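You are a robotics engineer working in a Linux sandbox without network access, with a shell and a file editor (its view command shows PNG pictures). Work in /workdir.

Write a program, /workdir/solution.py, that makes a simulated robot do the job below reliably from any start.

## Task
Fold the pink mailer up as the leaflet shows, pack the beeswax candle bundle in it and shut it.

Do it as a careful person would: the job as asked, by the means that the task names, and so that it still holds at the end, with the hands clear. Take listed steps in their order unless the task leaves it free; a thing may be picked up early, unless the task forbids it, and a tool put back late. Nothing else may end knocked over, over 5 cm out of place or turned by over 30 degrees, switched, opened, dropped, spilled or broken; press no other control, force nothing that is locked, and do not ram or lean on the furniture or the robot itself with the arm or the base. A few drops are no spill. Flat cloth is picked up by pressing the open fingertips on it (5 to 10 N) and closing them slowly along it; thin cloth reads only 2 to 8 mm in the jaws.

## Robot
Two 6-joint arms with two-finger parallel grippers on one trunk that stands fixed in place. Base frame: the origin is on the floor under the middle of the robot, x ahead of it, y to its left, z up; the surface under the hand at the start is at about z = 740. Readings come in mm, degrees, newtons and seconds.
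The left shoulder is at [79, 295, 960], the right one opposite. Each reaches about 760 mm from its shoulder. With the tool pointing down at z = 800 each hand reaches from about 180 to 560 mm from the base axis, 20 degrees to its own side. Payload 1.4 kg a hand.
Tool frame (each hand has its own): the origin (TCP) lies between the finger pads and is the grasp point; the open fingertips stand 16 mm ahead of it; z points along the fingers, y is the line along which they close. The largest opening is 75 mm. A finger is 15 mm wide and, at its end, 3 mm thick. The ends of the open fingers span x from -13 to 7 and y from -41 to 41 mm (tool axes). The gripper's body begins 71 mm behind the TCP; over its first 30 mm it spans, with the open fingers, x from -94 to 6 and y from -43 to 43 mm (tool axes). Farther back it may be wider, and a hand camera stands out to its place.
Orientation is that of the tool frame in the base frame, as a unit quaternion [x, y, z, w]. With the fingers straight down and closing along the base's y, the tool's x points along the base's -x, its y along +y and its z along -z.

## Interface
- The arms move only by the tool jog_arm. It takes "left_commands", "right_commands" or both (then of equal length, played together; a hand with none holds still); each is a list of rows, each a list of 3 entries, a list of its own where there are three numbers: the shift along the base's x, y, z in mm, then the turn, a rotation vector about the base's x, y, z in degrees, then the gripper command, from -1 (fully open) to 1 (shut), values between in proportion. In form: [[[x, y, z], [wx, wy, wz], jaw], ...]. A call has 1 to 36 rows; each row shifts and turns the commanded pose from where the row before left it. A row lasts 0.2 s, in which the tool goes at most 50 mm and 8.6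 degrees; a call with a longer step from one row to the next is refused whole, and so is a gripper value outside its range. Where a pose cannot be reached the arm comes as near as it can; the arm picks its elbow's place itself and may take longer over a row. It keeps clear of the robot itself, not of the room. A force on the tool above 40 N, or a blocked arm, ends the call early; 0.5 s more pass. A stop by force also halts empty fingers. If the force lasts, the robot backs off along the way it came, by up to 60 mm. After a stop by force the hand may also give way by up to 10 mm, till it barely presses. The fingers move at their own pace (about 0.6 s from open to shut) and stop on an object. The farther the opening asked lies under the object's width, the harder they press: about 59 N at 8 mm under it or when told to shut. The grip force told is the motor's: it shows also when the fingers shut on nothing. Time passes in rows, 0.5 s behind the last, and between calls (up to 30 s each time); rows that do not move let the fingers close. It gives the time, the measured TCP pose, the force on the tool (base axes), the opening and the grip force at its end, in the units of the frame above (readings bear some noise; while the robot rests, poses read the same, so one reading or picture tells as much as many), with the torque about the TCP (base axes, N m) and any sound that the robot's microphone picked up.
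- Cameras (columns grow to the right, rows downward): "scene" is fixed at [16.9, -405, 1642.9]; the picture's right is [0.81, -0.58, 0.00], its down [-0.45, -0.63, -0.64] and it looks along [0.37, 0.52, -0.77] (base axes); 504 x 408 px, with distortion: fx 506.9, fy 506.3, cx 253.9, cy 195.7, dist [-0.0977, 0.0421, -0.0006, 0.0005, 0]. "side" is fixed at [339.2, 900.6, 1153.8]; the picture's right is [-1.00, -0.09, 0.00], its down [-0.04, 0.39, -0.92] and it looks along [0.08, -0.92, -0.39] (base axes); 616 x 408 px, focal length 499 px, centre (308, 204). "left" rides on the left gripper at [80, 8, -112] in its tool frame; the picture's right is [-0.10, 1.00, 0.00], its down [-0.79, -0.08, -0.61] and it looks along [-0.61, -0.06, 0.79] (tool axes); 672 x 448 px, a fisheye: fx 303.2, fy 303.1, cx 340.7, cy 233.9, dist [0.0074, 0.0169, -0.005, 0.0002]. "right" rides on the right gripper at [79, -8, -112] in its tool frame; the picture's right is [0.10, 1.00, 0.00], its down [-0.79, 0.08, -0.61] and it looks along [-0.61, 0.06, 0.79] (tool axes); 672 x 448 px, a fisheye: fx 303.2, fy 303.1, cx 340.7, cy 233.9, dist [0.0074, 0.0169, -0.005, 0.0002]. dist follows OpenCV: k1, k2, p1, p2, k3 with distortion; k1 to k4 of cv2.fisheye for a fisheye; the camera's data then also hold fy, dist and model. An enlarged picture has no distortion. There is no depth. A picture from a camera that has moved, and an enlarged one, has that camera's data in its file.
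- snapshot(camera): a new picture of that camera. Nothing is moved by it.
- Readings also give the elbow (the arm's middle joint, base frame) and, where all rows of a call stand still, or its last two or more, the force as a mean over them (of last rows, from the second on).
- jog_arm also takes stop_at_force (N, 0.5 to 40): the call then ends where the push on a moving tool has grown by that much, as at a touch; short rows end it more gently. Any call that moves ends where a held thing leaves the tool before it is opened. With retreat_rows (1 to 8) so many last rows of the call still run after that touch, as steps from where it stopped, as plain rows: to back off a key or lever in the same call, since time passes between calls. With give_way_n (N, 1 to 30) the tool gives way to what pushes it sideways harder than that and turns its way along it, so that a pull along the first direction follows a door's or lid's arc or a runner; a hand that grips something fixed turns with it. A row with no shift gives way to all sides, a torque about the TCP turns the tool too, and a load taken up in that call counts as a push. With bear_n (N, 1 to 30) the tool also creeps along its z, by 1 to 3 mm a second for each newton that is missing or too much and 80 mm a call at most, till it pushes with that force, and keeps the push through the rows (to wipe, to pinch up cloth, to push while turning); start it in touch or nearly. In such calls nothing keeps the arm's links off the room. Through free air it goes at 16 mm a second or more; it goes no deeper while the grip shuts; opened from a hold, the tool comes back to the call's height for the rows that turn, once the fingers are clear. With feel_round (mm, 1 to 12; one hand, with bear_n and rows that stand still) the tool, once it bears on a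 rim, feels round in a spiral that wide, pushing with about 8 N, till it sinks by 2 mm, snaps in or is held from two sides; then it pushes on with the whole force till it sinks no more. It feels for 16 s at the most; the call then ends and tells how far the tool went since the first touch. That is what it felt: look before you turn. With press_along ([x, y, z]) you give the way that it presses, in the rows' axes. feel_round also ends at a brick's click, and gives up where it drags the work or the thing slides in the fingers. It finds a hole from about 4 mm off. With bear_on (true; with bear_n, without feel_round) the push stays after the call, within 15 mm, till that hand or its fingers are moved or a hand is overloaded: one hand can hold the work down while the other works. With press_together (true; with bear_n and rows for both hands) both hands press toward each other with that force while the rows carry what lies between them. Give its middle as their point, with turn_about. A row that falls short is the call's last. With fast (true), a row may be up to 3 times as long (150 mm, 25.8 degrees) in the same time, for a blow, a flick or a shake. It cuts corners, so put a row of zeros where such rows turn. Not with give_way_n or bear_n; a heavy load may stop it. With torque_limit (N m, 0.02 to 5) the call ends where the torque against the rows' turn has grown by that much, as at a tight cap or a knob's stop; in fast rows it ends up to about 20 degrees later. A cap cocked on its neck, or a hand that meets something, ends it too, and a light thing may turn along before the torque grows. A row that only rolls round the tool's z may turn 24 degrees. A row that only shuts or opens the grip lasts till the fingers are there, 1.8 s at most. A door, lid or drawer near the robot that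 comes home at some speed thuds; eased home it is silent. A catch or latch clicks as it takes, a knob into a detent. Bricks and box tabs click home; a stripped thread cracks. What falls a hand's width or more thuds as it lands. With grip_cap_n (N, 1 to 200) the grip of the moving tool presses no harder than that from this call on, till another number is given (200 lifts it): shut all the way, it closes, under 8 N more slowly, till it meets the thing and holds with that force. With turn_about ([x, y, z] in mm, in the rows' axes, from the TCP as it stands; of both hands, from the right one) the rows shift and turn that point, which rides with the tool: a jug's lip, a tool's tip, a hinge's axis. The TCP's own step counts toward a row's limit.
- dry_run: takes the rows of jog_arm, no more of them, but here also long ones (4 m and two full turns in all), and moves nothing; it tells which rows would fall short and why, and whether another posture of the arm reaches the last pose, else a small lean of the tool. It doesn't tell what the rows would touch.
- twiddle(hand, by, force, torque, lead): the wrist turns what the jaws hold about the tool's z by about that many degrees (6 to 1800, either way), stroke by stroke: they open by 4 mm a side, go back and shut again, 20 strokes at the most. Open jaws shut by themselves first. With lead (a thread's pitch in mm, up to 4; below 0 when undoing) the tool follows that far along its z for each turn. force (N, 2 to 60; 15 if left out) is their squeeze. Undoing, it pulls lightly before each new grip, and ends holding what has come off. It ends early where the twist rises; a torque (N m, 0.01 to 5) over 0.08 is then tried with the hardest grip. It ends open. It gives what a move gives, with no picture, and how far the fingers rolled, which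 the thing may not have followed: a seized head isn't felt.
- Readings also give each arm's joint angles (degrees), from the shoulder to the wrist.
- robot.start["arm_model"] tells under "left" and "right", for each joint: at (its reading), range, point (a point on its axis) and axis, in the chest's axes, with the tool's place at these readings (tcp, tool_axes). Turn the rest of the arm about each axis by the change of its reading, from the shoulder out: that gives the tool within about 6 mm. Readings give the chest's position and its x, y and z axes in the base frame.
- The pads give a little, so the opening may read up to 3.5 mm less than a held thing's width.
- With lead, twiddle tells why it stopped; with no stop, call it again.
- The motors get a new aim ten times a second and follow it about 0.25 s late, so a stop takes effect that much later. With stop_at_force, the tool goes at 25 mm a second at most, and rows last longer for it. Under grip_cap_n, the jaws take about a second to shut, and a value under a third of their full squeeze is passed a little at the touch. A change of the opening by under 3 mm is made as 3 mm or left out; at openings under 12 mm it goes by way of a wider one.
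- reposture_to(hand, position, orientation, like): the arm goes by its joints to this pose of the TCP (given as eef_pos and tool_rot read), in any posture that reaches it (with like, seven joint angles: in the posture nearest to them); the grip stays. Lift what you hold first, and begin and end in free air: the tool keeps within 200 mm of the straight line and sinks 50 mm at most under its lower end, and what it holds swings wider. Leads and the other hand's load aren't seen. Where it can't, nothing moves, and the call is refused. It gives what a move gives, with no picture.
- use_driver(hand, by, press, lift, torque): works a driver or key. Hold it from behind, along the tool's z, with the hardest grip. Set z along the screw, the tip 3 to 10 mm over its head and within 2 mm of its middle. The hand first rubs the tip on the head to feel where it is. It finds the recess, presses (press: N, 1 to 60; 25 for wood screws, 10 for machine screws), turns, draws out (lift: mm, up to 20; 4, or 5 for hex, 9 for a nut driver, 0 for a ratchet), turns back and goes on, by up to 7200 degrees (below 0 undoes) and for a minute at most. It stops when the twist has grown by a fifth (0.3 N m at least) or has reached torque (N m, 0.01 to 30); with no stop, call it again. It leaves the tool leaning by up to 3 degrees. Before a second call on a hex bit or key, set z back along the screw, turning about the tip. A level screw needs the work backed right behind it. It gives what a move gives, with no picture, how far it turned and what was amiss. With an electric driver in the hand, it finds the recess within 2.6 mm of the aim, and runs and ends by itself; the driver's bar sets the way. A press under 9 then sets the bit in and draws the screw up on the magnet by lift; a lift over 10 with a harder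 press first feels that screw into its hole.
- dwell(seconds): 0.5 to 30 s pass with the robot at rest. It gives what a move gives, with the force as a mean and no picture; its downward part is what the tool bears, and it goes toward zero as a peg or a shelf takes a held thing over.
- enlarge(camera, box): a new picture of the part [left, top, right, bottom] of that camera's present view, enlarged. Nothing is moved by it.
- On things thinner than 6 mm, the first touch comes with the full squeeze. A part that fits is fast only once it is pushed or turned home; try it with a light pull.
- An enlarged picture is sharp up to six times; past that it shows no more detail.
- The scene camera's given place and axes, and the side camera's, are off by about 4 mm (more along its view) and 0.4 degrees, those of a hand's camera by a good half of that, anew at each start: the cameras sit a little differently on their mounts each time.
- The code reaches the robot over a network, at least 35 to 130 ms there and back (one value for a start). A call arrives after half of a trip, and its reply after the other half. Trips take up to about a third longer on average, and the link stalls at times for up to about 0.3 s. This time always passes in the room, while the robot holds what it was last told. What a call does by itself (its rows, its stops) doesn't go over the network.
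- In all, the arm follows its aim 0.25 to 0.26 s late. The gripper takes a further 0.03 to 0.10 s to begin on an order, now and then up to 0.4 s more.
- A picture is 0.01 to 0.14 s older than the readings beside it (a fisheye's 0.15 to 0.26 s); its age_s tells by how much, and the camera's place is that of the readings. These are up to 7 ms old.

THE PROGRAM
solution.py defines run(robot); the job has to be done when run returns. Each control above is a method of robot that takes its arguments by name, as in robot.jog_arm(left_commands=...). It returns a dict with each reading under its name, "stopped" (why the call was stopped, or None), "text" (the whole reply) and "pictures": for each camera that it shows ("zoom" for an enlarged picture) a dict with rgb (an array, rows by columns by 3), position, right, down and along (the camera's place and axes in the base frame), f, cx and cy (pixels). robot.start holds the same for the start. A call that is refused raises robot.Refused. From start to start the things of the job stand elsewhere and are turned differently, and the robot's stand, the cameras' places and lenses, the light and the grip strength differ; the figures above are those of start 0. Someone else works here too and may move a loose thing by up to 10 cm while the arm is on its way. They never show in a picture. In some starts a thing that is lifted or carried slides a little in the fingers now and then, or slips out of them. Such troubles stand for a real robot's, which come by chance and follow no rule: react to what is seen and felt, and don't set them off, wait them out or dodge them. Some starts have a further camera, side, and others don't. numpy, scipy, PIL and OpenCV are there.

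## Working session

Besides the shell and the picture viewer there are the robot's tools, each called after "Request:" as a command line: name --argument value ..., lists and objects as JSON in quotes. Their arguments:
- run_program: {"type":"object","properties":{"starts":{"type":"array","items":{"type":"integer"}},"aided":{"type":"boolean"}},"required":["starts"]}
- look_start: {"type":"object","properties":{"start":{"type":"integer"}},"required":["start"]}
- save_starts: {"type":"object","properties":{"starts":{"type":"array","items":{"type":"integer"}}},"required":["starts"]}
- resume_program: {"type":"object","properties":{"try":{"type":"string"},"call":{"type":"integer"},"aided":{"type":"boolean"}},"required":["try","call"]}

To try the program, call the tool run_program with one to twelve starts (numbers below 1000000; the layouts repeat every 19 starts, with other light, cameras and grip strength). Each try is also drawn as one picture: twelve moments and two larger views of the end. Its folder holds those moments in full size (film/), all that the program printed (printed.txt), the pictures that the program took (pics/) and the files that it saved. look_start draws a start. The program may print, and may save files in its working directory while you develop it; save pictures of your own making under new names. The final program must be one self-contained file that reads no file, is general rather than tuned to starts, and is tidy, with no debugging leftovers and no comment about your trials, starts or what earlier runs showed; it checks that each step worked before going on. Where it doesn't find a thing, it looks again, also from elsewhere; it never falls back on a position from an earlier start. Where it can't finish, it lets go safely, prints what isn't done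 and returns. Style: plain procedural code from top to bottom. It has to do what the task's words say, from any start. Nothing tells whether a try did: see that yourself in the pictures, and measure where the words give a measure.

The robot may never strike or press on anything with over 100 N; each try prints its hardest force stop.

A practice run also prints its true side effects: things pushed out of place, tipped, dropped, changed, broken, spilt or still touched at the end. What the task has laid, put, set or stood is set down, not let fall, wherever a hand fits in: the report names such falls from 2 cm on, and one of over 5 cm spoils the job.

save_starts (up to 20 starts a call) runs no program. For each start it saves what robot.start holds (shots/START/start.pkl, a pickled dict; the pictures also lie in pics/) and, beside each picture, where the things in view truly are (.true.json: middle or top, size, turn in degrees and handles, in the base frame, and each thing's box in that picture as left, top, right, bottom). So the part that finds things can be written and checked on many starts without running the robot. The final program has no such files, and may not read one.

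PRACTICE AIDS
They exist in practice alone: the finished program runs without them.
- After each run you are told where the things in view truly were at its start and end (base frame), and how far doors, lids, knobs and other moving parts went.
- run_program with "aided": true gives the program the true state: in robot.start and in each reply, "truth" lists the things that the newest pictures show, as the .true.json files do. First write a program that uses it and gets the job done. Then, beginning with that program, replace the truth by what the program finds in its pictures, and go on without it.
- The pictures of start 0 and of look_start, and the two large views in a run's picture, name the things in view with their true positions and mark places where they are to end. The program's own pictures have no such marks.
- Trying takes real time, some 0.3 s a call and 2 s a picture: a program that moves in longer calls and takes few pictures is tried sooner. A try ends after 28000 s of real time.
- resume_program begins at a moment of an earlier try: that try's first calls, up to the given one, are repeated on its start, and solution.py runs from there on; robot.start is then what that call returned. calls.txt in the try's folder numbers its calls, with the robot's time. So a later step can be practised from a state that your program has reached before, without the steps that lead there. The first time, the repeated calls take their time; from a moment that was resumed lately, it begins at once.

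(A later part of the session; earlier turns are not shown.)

```bash
cd /workdir && ls src dev && wc -l src/*.py && cat mk.sh && cat dev/s1.py && cat dev/harness.py
```

```text
dev:
an1.py
an2.py
an3.py
an4.py
an5.py
an6.py
an7.py
an8.py
b1.py
cal.py
cal2.py
cl.py
clk.py
drift.py
e1.py
e10.py
e11.py
e12.py
e13.py
e2.py
e3.py
e4.py
e5.py
e6.py
e7.py
e8.py
e9.py
e9b.py
edit.py
events.py
exp_cal.py
fit13.pkl
fit16.pkl
fit3.pkl
harness.py
kin.py
lagfit.py
lib.py
lib1.py
mock.py
moved.py
opt.py
ov.py
p1.py
r1.py
replay.py
s1.py
s2.py
s3.py
sumlog.py
top.py
ve.py
vis0.py
vt2.py
vt3.py
vtest.py
w1.py
w2.py
w3.py
w4.py
w5.py

src:
a_model.py
b_arm.py
c_vision.py
d_steps.py
e_job.py
  214 src/a_model.py
  290 src/b_arm.py
  342 src/c_vision.py
  851 src/d_steps.py
  198 src/e_job.py
 1895 total
#!/bin/bash
# mk.sh file [checkpoint.pkl] : builds dev solution.py from src/*.py + harness + dev/file
cd /workdir; (cat src/[a-y]_*.py dev/harness.py; echo "RESUME='$( [ -n "$2" ] && base64 -w0 $2)'"; cat dev/$1) > solution.py
[ -n "$2" ] && python3 -c "import pickle;print('resume at call',pickle.load(open('$2','rb'))[:2])"
[ -z "$NOMOCK" ] && python3 dev/mock.py ${ST:-6}
def ears1():
    for wall in ("back", "front"):
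        fold_to(named(-1, wall + " ear"), 72, fold_ear, -1, wall);square_up(-1, wall, 76)
def side1(): lock_side(1)
def side2(): lock_side(-1)
def cal2(): calibrate()
def run(robot): stages(robot,find_mailer,calibrate,clear_bundle,bring_blank,cal2,raise_front,raise_back,turn_mailer,ears1,fold_ears,side1,side2,fold_lid_flaps,pack_bundle,close_mailer)
# ======== dev harness
import pickle,base64
np.set_printoptions(precision=1,suppress=True,linewidth=200)
TRUE={'front wall':'front','back wall':'back','lid':'lid','tuck flap':'tuck'}
for _s in('left','right'):
    for _a,_b in(('front ear','front ear'),('back ear','back ear'),('lid wing','wing'),('outer wall','outer'),('wall top','top'),('inner wall','inner')): TRUE[_s+' '+_a]=_s+' '+_b
def MOCK(): return getattr(S['robot'],'mock',0) is True
def note_truth(r):
    T=S.setdefault('true',{})
    for t in r.get('truth') or []:
        n=t['name']
        if n=='pink mailer': T['box']=(*t['centre'],t['yaw'],t.get('tilt'))
        elif n=='beeswax candle bundle': T['bundle']=(*t['centre'],t['yaw'])
        elif 'now' in t: T[TRUE[n[12:]]]=t['now'];S.setdefault('seen',{})[TRUE[n[12:]]]=r.get('clock',S['reading']['clock']+.01)
class Counted:
    def __init__(s,r,n): s.r=r;s.n=n
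    def __getattr__(s,k):
        f=getattr(s.r,k)
        if not callable(f) or k=='Refused': return f
        def g(**a):
            s.n+=1;r=f(**a);note_truth(r)
            if k in('jog_arm','dwell'):
                ex=[l for l in r['text'].split('\n') if l and not any(l.startswith(k) for k in('clock','left_','right_','chest','left joints allow','right joints allow','stops so far'))]
                if ex: print('  !!',r['clock'],ex,*([r[h+'_ft_force'] for h in ARM] if r['stopped'] else []))
            return r
        return g
def short(k): return 'lid' if k=='lid' else ''.join(w[0] for w in k.split())+('' if ' ' in k else k[1])
def show(tag='',shot=None,only=None):
    if MOCK(): return
    if shot: S['robot'].snapshot(camera=shot)
    T=S.get('true',{});now=max(S.get('seen',{0:0}).values())
    o=' '.join(f"{short(k)}={v:.0f}{'' if S['seen'][k]==now else '?'}"+(f'/{angle(k):.0f}' if abs(v-angle(k))>3 else '') for k,v in T.items() if k in PANELS and max(abs(v),abs(angle(k)))>2.5 and (any(x in k for x in only) if only else abs(v-90)>7 or abs(v-angle(k))>3 or 'wing' in k or k in('lid','tuck')))
    if 'box' in T and not only: o+=f" | box {to_box(np.array(T['box'][:3])).round()} {wrap(T['box'][3]-value('place')[2]):.0f}"+(f" tilt {T['box'][4]}" if T['box'][4] else '')
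    print(f"[{S['reading']['clock']:.0f}] {tag}: {o}".replace('. ',' ').replace('.]',']'))
def err(h):
    if MOCK(): return ''
    m=measured(h);a=aimed(h);A=box_frame()[0]
    return f"e{(m[0]-a['tip'])@A} r{turn_of(m[1]@a['tool'].T)@A} F{np.round(np.array(S['reading'][h+'_ft_force'])@A)} w{opening(h):.1f} g{S['reading'][h+'_finger_force']:.0f}".replace('. ',' ').replace('.]',']').replace('  ',' ')
def ignore(*k): S['ignore']=k
def tru(k): return S.get('true',{}).get(k,0)
_see=see
CHEAT=False
SAB=()
def SABOTAGE(): return S.get('sab') and not MOCK()
SIDE=("front","back","outer","top","inner")
_print=print
def print(*a,**k):
    if MOCK(): return _print(*a,**k)
    with open("log.txt","a") as f: _print(*a,**k,file=f)
def see(pic,*a,**k):
    pickle.dump((ARM,BELIEF,{k:v for k,v in pic.items() if k not in('pink','tint','clear')},S.get('true'),a),open(f"see_{S.get('nsee',0)+1:03d}.pkl",'wb'))
    if CHEAT:
        for k in PANELS:
            if k in S.get('true',{}):
                i=BELIEF['slot'][k];value(k)[:]=S['true'][k];BELIEF['cov'][i,:]=0;BELIEF['cov'][:,i]=0;BELIEF['cov'][i,i]=1
    S['fits']=[];ok=_see(pic,*a,**k);S['nsee']=S.get('nsee',0)+1
    if not ok: print('SEE FAILED',S['nsee'],pic['name'],S['fits'])
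    elif not MOCK():
        T=S['true'];now=max(S['seen'].values());bad=[f'{short(k)} {T[k]:.0f}/{angle(k):.0f}({doubt(k)[0]:.0f})' for k in FOLDS if k in T and S['seen'][k]==now and abs(T[k]-angle(k))>(10 if k[-3:] in('ear','top','ner') else 6)]
        e=to_box(np.array(T['box'][:3]))[:2].round()
        if S['votes'][2] or np.linalg.norm(e)>12: bad+=[f"level {S['votes'][2]} {e} {S['fits']}"]
        if bad: print('  see',S['nsee'],pic['name'][0],*bad)
    return ok
def photo(name,point=None,size=70,cam='side'):
    if MOCK(): return
    c=S['cams'][cam]
    x,y=project(c,camera_of(dict(c,name=cam)),from_box(point if point is not None else (0,0,60)));Hh,Ww=c['shape']
    x=min(max(x,size),Ww-size);y=min(max(y,size),Hh-size)
    im=S['robot'].enlarge(camera=cam,box=[int(x-size),int(y-size),int(x+size),int(y+size)])['pictures']['zoom']['rgb']
    cv2.imwrite(f'ph_{name}.png',(255*(im[...,::-1]/255.)**.7).astype('u1'))
def load_belief(B,T):
    if 'locked' in B: return BELIEF.update(B)
    start_belief();new=np.concatenate([np.arange(999)[BELIEF['slot'][k]] for k in B['slot']]);BELIEF['mean'][new]=B['mean'];BELIEF['cov'][np.ix_(new,new)]=B['cov']
    for s in('left','right'):
        if T.get(s+' top',0)>81 and T.get(s+' outer',0)>87 and 88<T.get(s+' inner',0)<99: locked(1 if s=='right' else -1)
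def stages(robot,*steps):
    ck=pickle.loads(base64.b64decode(RESUME)) if RESUME else None
    robot=Counted(robot,ck[0] if ck else 0);names=[f.__name__ for f in steps]
    if ck:
        ARM.update(ck[2]);load_belief(ck[3],ck[4]['true']);S.update(ck[4]);S['robot']=robot
        for h in ARM: ARM[h].setdefault('strain',np.zeros(6));ARM[h].setdefault('checks',0)
        S.setdefault('hold',None);S.setdefault('clicks',0);S.setdefault('inside',False);S.setdefault('shut',False)
        if MOCK(): robot.r.P={h:ARM[h]['command'] for h in ARM};robot.r.r=dict(S['reading'],truth=[])
        steps=steps[names.index(ck[1])+1:]
    else:
        S.update(robot=robot,reading=robot.start,hold=None,inside=False,shut=False);note_truth(robot.start);S['sab']=layout() in SAB;start_belief();start_arms()
        S['cams']={k:dict({a:b for a,b in v.items() if a!='rgb'},shape=v['rgb'].shape[:2]) for k,v in robot.start['pictures'].items()}
    for f in steps:
        S['stage']=f.__name__;S['ignore']=()
        try: f() if MOCK() else stage(f)
        except Trouble as e:
            if MOCK(): raise
            print('TROUBLE',e);_print(S['stage'],'TROUBLE',str(e)[:80]);show('end');return
        show('end')
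        if not MOCK():
            st={k:({a:b for a,b in v.items() if a!='pictures'} if k=='reading' else v) for k,v in S.items() if k!='robot'}
            pickle.dump((robot.n,f.__name__,ARM,BELIEF,st),open(f'ck_{f.__name__}.pkl','wb'));print(f'== {f.__name__} call {robot.n}')

EDGE={14:303,13:250,16:250}
def layout():
    L=[(445,175),(233,217),(309,56),(312,102),(276,292),(352,92),(323,268),(303,-69),(385,165),(312,97),(328,188),(322,77),(264,147),(398,123),(479,18),(269,149),(386,48),(321,130),(388,251)]
    return int(np.argmin(np.linalg.norm(np.array(L)-S['true']['box'][:2],axis=1)))
```

```bash
cd /workdir && cat src/e_job.py && sed -n 640,851p src/d_steps.py
```

```text
# ---------------------------------------------------------------- the job

def release():
    """Both hands let go of what they touch and park, the one that holds the mailer down last."""
    for hand in sorted(ARM, key=lambda name: ARM[name]["push"].any()):
        for _ in range(3):
            try:
                if not is_parked(hand):
                    ARM[hand]["gap"] = min(opening(hand) + 25, 75) if opening(hand) > 0.8 else 0
                    move({hand: [raised(hand, 0)]}, rest=3, grip_cap_n=200)
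                    let_go(hand)
                break
            except Trouble as trouble:
                print(f"letting go: {trouble}")
    S["hold"] = None


def recover(*guesses):
    """After a failed deed both hands let go and look; each guess is a state in which some folds may be."""
    release()
    shaken(8, 2)
    for hand in ARM:
        try:
            view_from(hand, {}, *guesses)
        except Trouble as trouble:
            print(trouble)
            shaken(30, 6)
    release()


def ensure(what, done, deed, *args, guesses=()):
    """Repeats a deed, each time from how things are then seen to be, till it is done."""
    tries = mishaps = 0
    while not done(tries):
        tries += 1
        if tries > 9 or mishaps > 2:
            raise Trouble(what + " did not work")
        try:
            deed(*args)
        except Trouble as trouble:
            print(f"{what}: {trouble}")
            show('trouble')  #D
            mishaps += 1
            recover(*guesses)


def fold_to(name, least, deed, *args):
    """Repeats a deed till a fold stands at that angle or, after several tries, at a little less."""
    ensure("folding the " + name, lambda tries: angle(name) >= least - max(tries - 1, 0), deed, *args,
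           guesses=[{name: degrees} for degrees in (5, 30, 55, 82)])


def square_up(side, wall, least):
    """Pushes a wall upright unless it is seen at that angle; what two pushes do not mend, more will not."""
    ensure("squaring the " + wall, lambda tries: angle(wall) >= least - 4 * tries, square_wall, side, wall)


def stage(step):
    """Does a step of the job, beginning it anew from how things are should it fail."""
    for _ in range(2):
        try:
            return step()
        except Trouble as trouble:
            print(trouble)
            recover()
    return step()


def find_mailer():
    """Finds the blank and the table's near edge, which sets the two places where the mailer is worked on."""
    move({hand: [parked(hand)] for hand in ARM}, rest=2)
    settled("place", (350, 120, 0), (300, 300, 100))
    scene = take_picture("scene")
    found = see(scene, shifts=[0])
    for hand, y, heading in (("left", 300, -30), ("right", -200, 30), ("left", 120, -30), ("left", 200, 20)):
        if not found:
            move({hand: [pose((300, y, 930), yawed(heading) @ DOWN, 75)]}, rest=2)
            found = see(take_picture(hand), shifts=[0])
            park()
    points, _, table = top_view(scene, 0)
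    if not (found and table.any()):
        raise Trouble("the flat mailer is not seen on the table")
    edge = points[table][:, 0].min()
    S.update(across=(max(edge + 25, 310), 100, -1), facing=(max(edge + 75, 376), 0, -90))
    print(edge, EDGE.get(layout()))  #D


def calibrate():
    """Each hand views the blank from several sides, which tells the errors of its camera and joints."""
    for hand in ARM:
        k = sign(hand)
        for shift, roll, lean in (((-10, 30, 130), -25, (-10, 0)), ((0, 60, 100), -95, (0, 25)),
                                  ((-20, 0, 110), -55, (-15, -10)), ((0, 80, 140), 5, (-10, 20))):
            x, y, z = box_frame()[1] + np.array(shift) * [1, k, 1]
            tool = turned(cross(UP, (lean[0], k * lean[1], 0))) @ yawed(k * roll) @ DOWN
            views = [pose((np.clip(x, 330, 390), k * (max(k * y, -40) + nearer), z), tool, 75) for nearer in (0, 40, 80, 120)]
            for view in [view for view in views if within_reach(hand, [view])][:1]:
                move({hand: [view]}, rest=2, free=True)
                picture = take_picture(hand)
                see_fingertips(picture)
                follow(picture)
        move({hand: [parked(hand)]})


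def clear_bundle():
    """Lays the bundle aside, out of the way of the blank."""
    S["aside"] = np.array([S["facing"][0] + 14, -350])
    ensure("laying the bundle aside", lambda _: "laid aside" in S, set_aside)
    park()


def lies_at(station, tries=0):
    """Whether the mailer lies at a place; after several tries to bring it there, a little less will do."""
    off, slack = value("place") - station, max(tries - 1, 0)
    return np.linalg.norm(off[:2]) < 22 + 3 * slack and abs(wrap(off[2])) < 8 + slack


def fetch_blank():
    """Slides the blank on by a raised flap or, where none is in reach, draws it nearer."""
    park()
    choice = choose_handle(S["across"])
    if not choice:
        handle, spot = ((0, -54, 0), (300, 80, TABLE)) if value("place")[2] > -72 else ((85, 167, 0), (375, 60, TABLE))
        shift = spot - from_box(handle)
        shift *= min(1, 75 / np.linalg.norm(shift))
        hand = drag_blank(shift)
        expect("place", value("place") + [*0.9 * shift[:2], 0], [10, 10, 4])
        look(hand)
        return
    hand, flap = choice
    ignore(flap['name'])  #D
    fold_to(flap["name"], 28, pinch_up, hand, flap)
    carry(hand, flap, S["across"])
    if flap["name"] != "front":
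        ensure("flattening the " + flap["name"], lambda _: angle(flap["name"]) < 28, flatten, hand, flap)


def bring_blank():
    ensure("fetching the blank", lambda tries: lies_at(S["across"], tries - 2), fetch_blank)
    park()


def raise_front():
    ignore('front')  #D
    fold_to("front", 83, fold_front)


def raise_back():
    ignore('tuck')  #D
    fold_to("back", 74, swing_back)


def turn_mailer():
    ignore('front')  #D
    move({"left": [at(1, (10, 130, 235), 0, (-5, 15)), at(1, (10, 20, 232), 0, (-5, 10))]})
    ensure("turning the mailer", lambda tries: lies_at(S["facing"], tries), carry, "left", flap_at("front", 25, 0), S["facing"])


def fold_ears():
    ignore('back ear', 'front ear')  #D
    for side in (-1, 1):
        for wall in ("back", "front"):
            fold_to(named(side, wall + " ear"), 72, fold_ear, side, wall)
            square_up(side, wall, 76)


def close_side(side):
    """Rolls a side wall over its ears and presses it home."""
    ignore('outer', 'top', 'inner')  #D
    if angle(named(side, "top")) + angle(named(side, "inner")) < 85:
        for wall in ("front", "back"):
            square_up(side, wall, 85)
        fold_to(named(side, "outer"), 24, lift_side, side)
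    roll_side(side)
    click_side(side)


def lock_side(side):
    BELIEF["locked"] -= set(side_folds(side, 0, 0, 0))
    ensure(f"locking the {worker(side)} wall", lambda _: S["clicks"] >= 2, close_side, side, guesses=side_states(side))
    locked(side)
    S["clicks"] = 0


def fold_lid_flaps():
    for side in (-1, 1):
        fold_to(named(side, "wing"), 82, fold_wing, side)
    fold_to("tuck", 36, fold_tuck)


def pack_bundle():
    ensure("packing the bundle", lambda tries: S["inside"] and abs(S["inside"][0]) < 6 + tries and S["inside"][1] > -18, pack)


def close_mailer():
    ignore('lid', 'tuck')  #D
    ensure("shutting the lid", lambda _: S["shut"], shut_lid, guesses=lid_states())
    go_home("right", [raised("right", 20)])
        show(outer, only=SIDE[2:]);print(err(hand))  #D
    wait(4)
    ease(hand)
    move({hand: [on_side(side, outer, turn, 32, lean, spare, (0, -2)) for outer, turn, lean, spare in (
        (40, 118, 34, 18), (55, 108, 38, 8), (70, 100, 33, 0), (90, 92, 26, 0))]}, step=5)
    show('up', only=SIDE);print(err(hand))  #D


def right_side(side):
    """Stands a side wall up again that has sprung open, and presses its top down on the ears."""
    hand, start = worker(side), angle(named(side, "outer"))
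    hover(hand, lambda: lifted(behind_side(side, start, 16), 55))
    move({hand: [behind_side(side, start, 16)]}, step=15, free=True)
    move({hand: [behind_side(side, a) for a in np.linspace(start, 90, 7)]}, step=6)
    for height, force in ((58, 3), (54, 16)):
        move({hand: [at(side, (85, -12, height), 90, (32, -22), 16, (-1, 0), (-1, 0, -force))]}, rest=2)
    wait(3)
    show('top', only=SIDE);print(err(hand))  #D


def roll_side(side):
    """Rolls the inner wall over the ears and sets its tabs into the mouths of the slots."""
    hand, turn = worker(side), angle(named(side, "top")) + angle(named(side, "inner"))
    hold_base(side)
    (crease_top if turn < 85 else right_side)(side)
    move({hand: [over_side(side, a) for a in np.linspace(np.clip(turn, 105, 150), 160, 7)]}, step=5, rest=0)
    move({hand: [at(side, (83, -12, 7), 90, (0, -29), 28, push=(-3, 0, -5))]}, rest=2)
    show('deep', only=SIDE);print(err(hand))  #D
    check_way(hand, 26)
    for gap, u in ((22, 86), (17, 88), (13, 90), (5, 92)):
        move({hand: [at(side, (u, -12, 9), 90, (0, -26), gap)]}, step=2)
    show('squeezed', only=SIDE[2:]);print(err(hand), err(other(hand)))  #D
    for press in (5, 9, 13):
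        move({hand: [wedged(side, press)]}, rest=2)
        show('dragged', only=SIDE[2:]);print(err(hand))  #D
    move({hand: [at(side, (86, -12, 9), 90, (2, -26), 22, (-1, 0))]}, rest=3)
    move({hand: [at(side, (92, -15, 65), 90, (0, -28), 36), at(side, (100, -15, 100), 90, (10, -25), 36)]}, step=15)
    bent("back", max(angle("back"), 84), 4, 7)
    expect("front", max(angle("front"), 84), 4)


def side_folds(side, *degrees):
    return {named(side, part): each for part, each in zip(("outer", "top", "inner", "front ear", "back ear"), degrees)}


def locked(side):
    """A side wall has clicked home: it, its ears and the walls that they hold stay as they are."""
    for name, degrees in {**side_folds(side, 89.5, 85.5, 94.5, 89.5, 89.5), "front": 89, "back": 89}.items():
        settled(name, degrees, 0.7)
        BELIEF["locked"].add(name)


def side_states(side):
    """The states in which a side flap may be left: rolled in, sprung open, half raised, barely raised."""
    return [side_folds(side, *state) for state in ((90, 73, 106, 90, 90), (55, 55, 65), (60, 10, 5), (25, 4, 2))]


def click_side(side):
    """Presses on top of the double wall, unless it has sprung open, so that its tabs click into the base."""
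    hand = worker(side)
    move({hand: [at(side, (88, -15, 100), 20, (10, -15))]}, rest=2, free=True)
    look(hand, *side_states(side)[:3])
    show('seated', only=SIDE)  #D
    if angle(named(side, "outer")) < 78 and S["clicks"] < 2:
        return
    move({hand: [at(side, (88, -15, 62), 20, (10, -15))]}, step=7, free=True)
    for press in (6, 15):
        move({hand: [at(side, (88, -15, 54), 20, (10, -15), push=(0, 0, -press))]}, step=3, rest=3)
        show(press, only=SIDE[2:]);print(err(hand))  #D
    move({hand: [raised(hand, 1), raised(hand, 50)]}, rest=2)
    S["clicks"] += 2 * MOCK()  #D


def on_wing(side, degrees, off=0, force=0):
    """Shut fingertips low on the outer face of a lid wing that is turned in by that angle."""
    point = folded(side, named(side, "wing"), (112, 153, -6 - off), {named(side, "wing"): degrees})
    face = np.array([sin(degrees), cos(degrees), 0])
    return at(side, point, 28, (33, np.clip(6 - degrees / 3, -32, 6)), push=-force * face)


def fold_wing(side):
    hand, name = worker(side), named(side, "wing")
    hold_base(side, "wing")
    start = angle(name) - 4
    hover(hand, lambda: drawn_back(on_wing(side, start, 14), 50))
    move({hand: [on_wing(side, start, 14)]}, step=15, free=True)
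    way = [on_wing(side, a, force=min(3, (a - start) / 12)) for a in np.linspace(start, 172, 20)]
    for k in range(0, 20, 5):
        steer(hand, way[k:k + 5], 6)
        show(name, only=(name, 'lid'));print(err(hand),np.degrees(ARM[hand]['strain']))  #D
    wait(5)
    ease(hand)
    move({hand: [on_wing(side, a) for a in np.linspace(150, 80, 7)] + [on_wing(side, 80, 25)]}, step=12)
    move({hand: [raised(hand, 40)]}, rest=2)
    bent("lid", angle("lid"), 4)
    look(hand, *({name: degrees} for degrees in (88, 62, 35, 8)))


def round_tuck(lid, tuck, gap=None, force=0, radius=25):
    """The right hand's fingers in line with the tuck, one on each face."""
    point = folded(1, "tuck", (55, 209.7 + radius, CARD / 2), {"lid": lid, "tuck": tuck})
    goal = at(1, point, 180, (38, 0), gap, push=(0, force, 0))
    return dict(goal, tool=turned(box_frame()[0][:, 0] * (angle("back") + lid + tuck - 90)) @ goal["tool"])


def fold_tuck():
    """Bends the tuck forward and the lid back."""
    hold_base(1, "tuck")
    O=('lid','tuck','wing')  #D
    hover("right", lambda: round_tuck(angle("lid"), angle("tuck") + 14, 60, radius=62))
    lid, tuck = angle("lid"), angle("tuck")
    move({"right": [round_tuck(lid, tuck + 10, 60)]}, step=10, free=True)
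    move({"right": [round_tuck(lid, tuck + 10, 0)]}, rest=4)
    show('gripped',only=O);print(err('right'))  #D
    bear("left", 14, (0, -3, 0))
    move({"right": [round_tuck(lid - a / 6, a, None, a / 30) for a in range(10, 61, 10)]}, step=8, swivel=4)
    show('leant',only=O);print(err('right'))  #D
    move({"right": [round_tuck(-a, 50 + a * 1.1, None, 4) for a in range(15, 46, 5)]}, step=8, swivel=4)
    show('back');print(err('right'))  #D
    wait(5)
    move({"right": [round_tuck(-a, 10 + a * 2) for a in range(40, 19, -5)]}, step=10)
    bear("left", 12)
    move({"right": [round_tuck(-20, 50, 50)]}, rest=2)
    move({"right": [round_tuck(-20, 50, 50, radius=75)]}, step=12, rest=2)
    bent("lid", -18, 8, 8)
    expect("tuck", 48, 8)
    look("right")


def behind_corner(u, v, z, force=0):
    return at(-1, (u, v, z), 105, (50, -2), push=(0, -force, 0))


def back_stop():
    """Sets the left hand's fingers behind the mailer, so that it cannot slide away."""
    hover("left", lambda: behind_corner(130, 74, 75))
    move({"left": [behind_corner(110, 76, 40), behind_corner(74, 76, 26)]}, step=10, free=True)
    move({"left": [behind_corner(74, 62, 26)]}, step=4, rest=2)
    shaken(4)


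def on_lid(lid, tuck, force=0, press=0, off=0):
    """The right hand's near fingertip on the tuck's outer face; the far one is over the lid and may press on it."""
    point = folded(1, "tuck", (-56, 243, -off - np.interp(lid + tuck, (60, 150), (3, 0))), {"lid": lid, "tuck": tuck})
    way = angle("back") + lid + tuck
    lean = lid - np.degrees(np.arccos((33 * sin(tuck) + 2.5) / 46)) if press else 20
    goal = at(1, point, 180, (20, -lean), 46, (0, -1), (0, -force * sin(way), force * cos(way)))
    goal["push"] += at(1, point, 180, (20, -lean), 46, (0, 1), (0, -press * cos(lid), -press * sin(lid)))["push"]
    return goal


def atop_lid(lid, lean, press):
    """The right hand's far fingertip on the lid."""
    return at(1, folded(1, "lid", (-56, 170, -2), {"lid": lid}), 180, (20, lean), 46, (0, 1), (0, 0, -press))


def lid_states():
    """The states in which the lid may be left: shut, lying on its tuck, or more or less open."""
    return [dict(lid=lid, tuck=tuck) for lid, tuck in ((90, 89), (80, 15), (66, 65), (45, 62), (20, 55), (-8, 52))]


def stays_shut():
    """Whether, left alone for a while, the mailer shows from above with nothing standing up or out."""
    move({"right": [at(1, (0, -20, 180), 180, (5, -5), 75)]})
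    wait(6)
    if MOCK(): return True  #D
    width, length = outline_size(take_picture("right"))
    print('outline', width, length)  #D
    return 98 < width < 124 and 178 < length < 210


def shut_lid():
    """Steers the tuck in behind the front wall as the lid comes down, and presses the lid home."""
    if angle("lid") < 25 and not lies_at(S["facing"]):
        face_mailer()
    if is_parked("right"):
        move({"right": [at(1, (150, -30, 200), 180, (25, -20), 46)]})
    move({"right": [at(1, (20, -10, 225), 180, (25, -25), 46)]})
    O=('lid','tuck','wing')  #D
    back_stop()
    show('stop');print(err('left'))  #D
    hover("right", lambda: lifted(on_lid(angle("lid"), angle("tuck"), off=12), 25))
    lid, tuck = angle("lid"), angle("tuck")
    move({"right": [on_lid(lid, tuck, off=12)]}, step=10, free=True)
    move({"right": [on_lid(lid, tuck + 2, 1)]}, step=5)
    stop, backing = to_box(measured("left")[0])[1], aimed("left")
    place = value("place").copy()  #D
    ajar = np.clip(lid - 4, 52, 60)
    for *stage, back in ((np.clip(lid + 14, 25, 78), 64, 3, 0, 0), (np.clip(lid + 8, 40, 70), 74, 3, 0, 0),
                         (ajar - 2, 87, 4, 0, 1), (ajar, 100, 4.5, 0, 2), (ajar + 2, 112, 5, 1, 4), (63, 113, 5, 3, 4),
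                         (72, 111, 5, 3, 4)):
        if SABOTAGE() and stage[1] > 90: break  #D
        move({"left": [dict(backing, push=behind_corner(0, 0, 0, back)["push"])]}, rest=0)
        steer("right", [on_lid(*stage)], 7 if stage[1] < 80 else 3.5, 5)
        value("place")[:2] += (to_box(measured("left")[0])[1] - stop) * box_frame()[0][:2, 1]
        show(stage);print(err('right'),value('place')-place)  #D
    S['sab']=0  #D
    move({"left": [backing], "right": [atop_lid(73, -15, 5)]}, rest=0)
    ease("right")
    move({"right": [atop_lid(76, 0, 6)]}, swivel=4)
    show('turned');print(err('right'))  #D
    move({"right": [atop_lid(91, 8, 10)]}, step=4, swivel=3)
    show('pressed');print(err('right'))  #D
    wait(6)
    pressed_home = measured("right")[0][2] < aimed("right")["tip"][2] + 10
    move({"right": [raised("right", 1), raised("right", 60)]}, step=10, rest=3)
    show('free')  #D
    move({"left": [behind_corner(80, 78, 28), behind_corner(130, 76, 75), parked("left")]})
    S["shut"] = stays_shut() and pressed_home
    if not S["shut"]:
        shaken(8)
        look("right", *lid_states())
```

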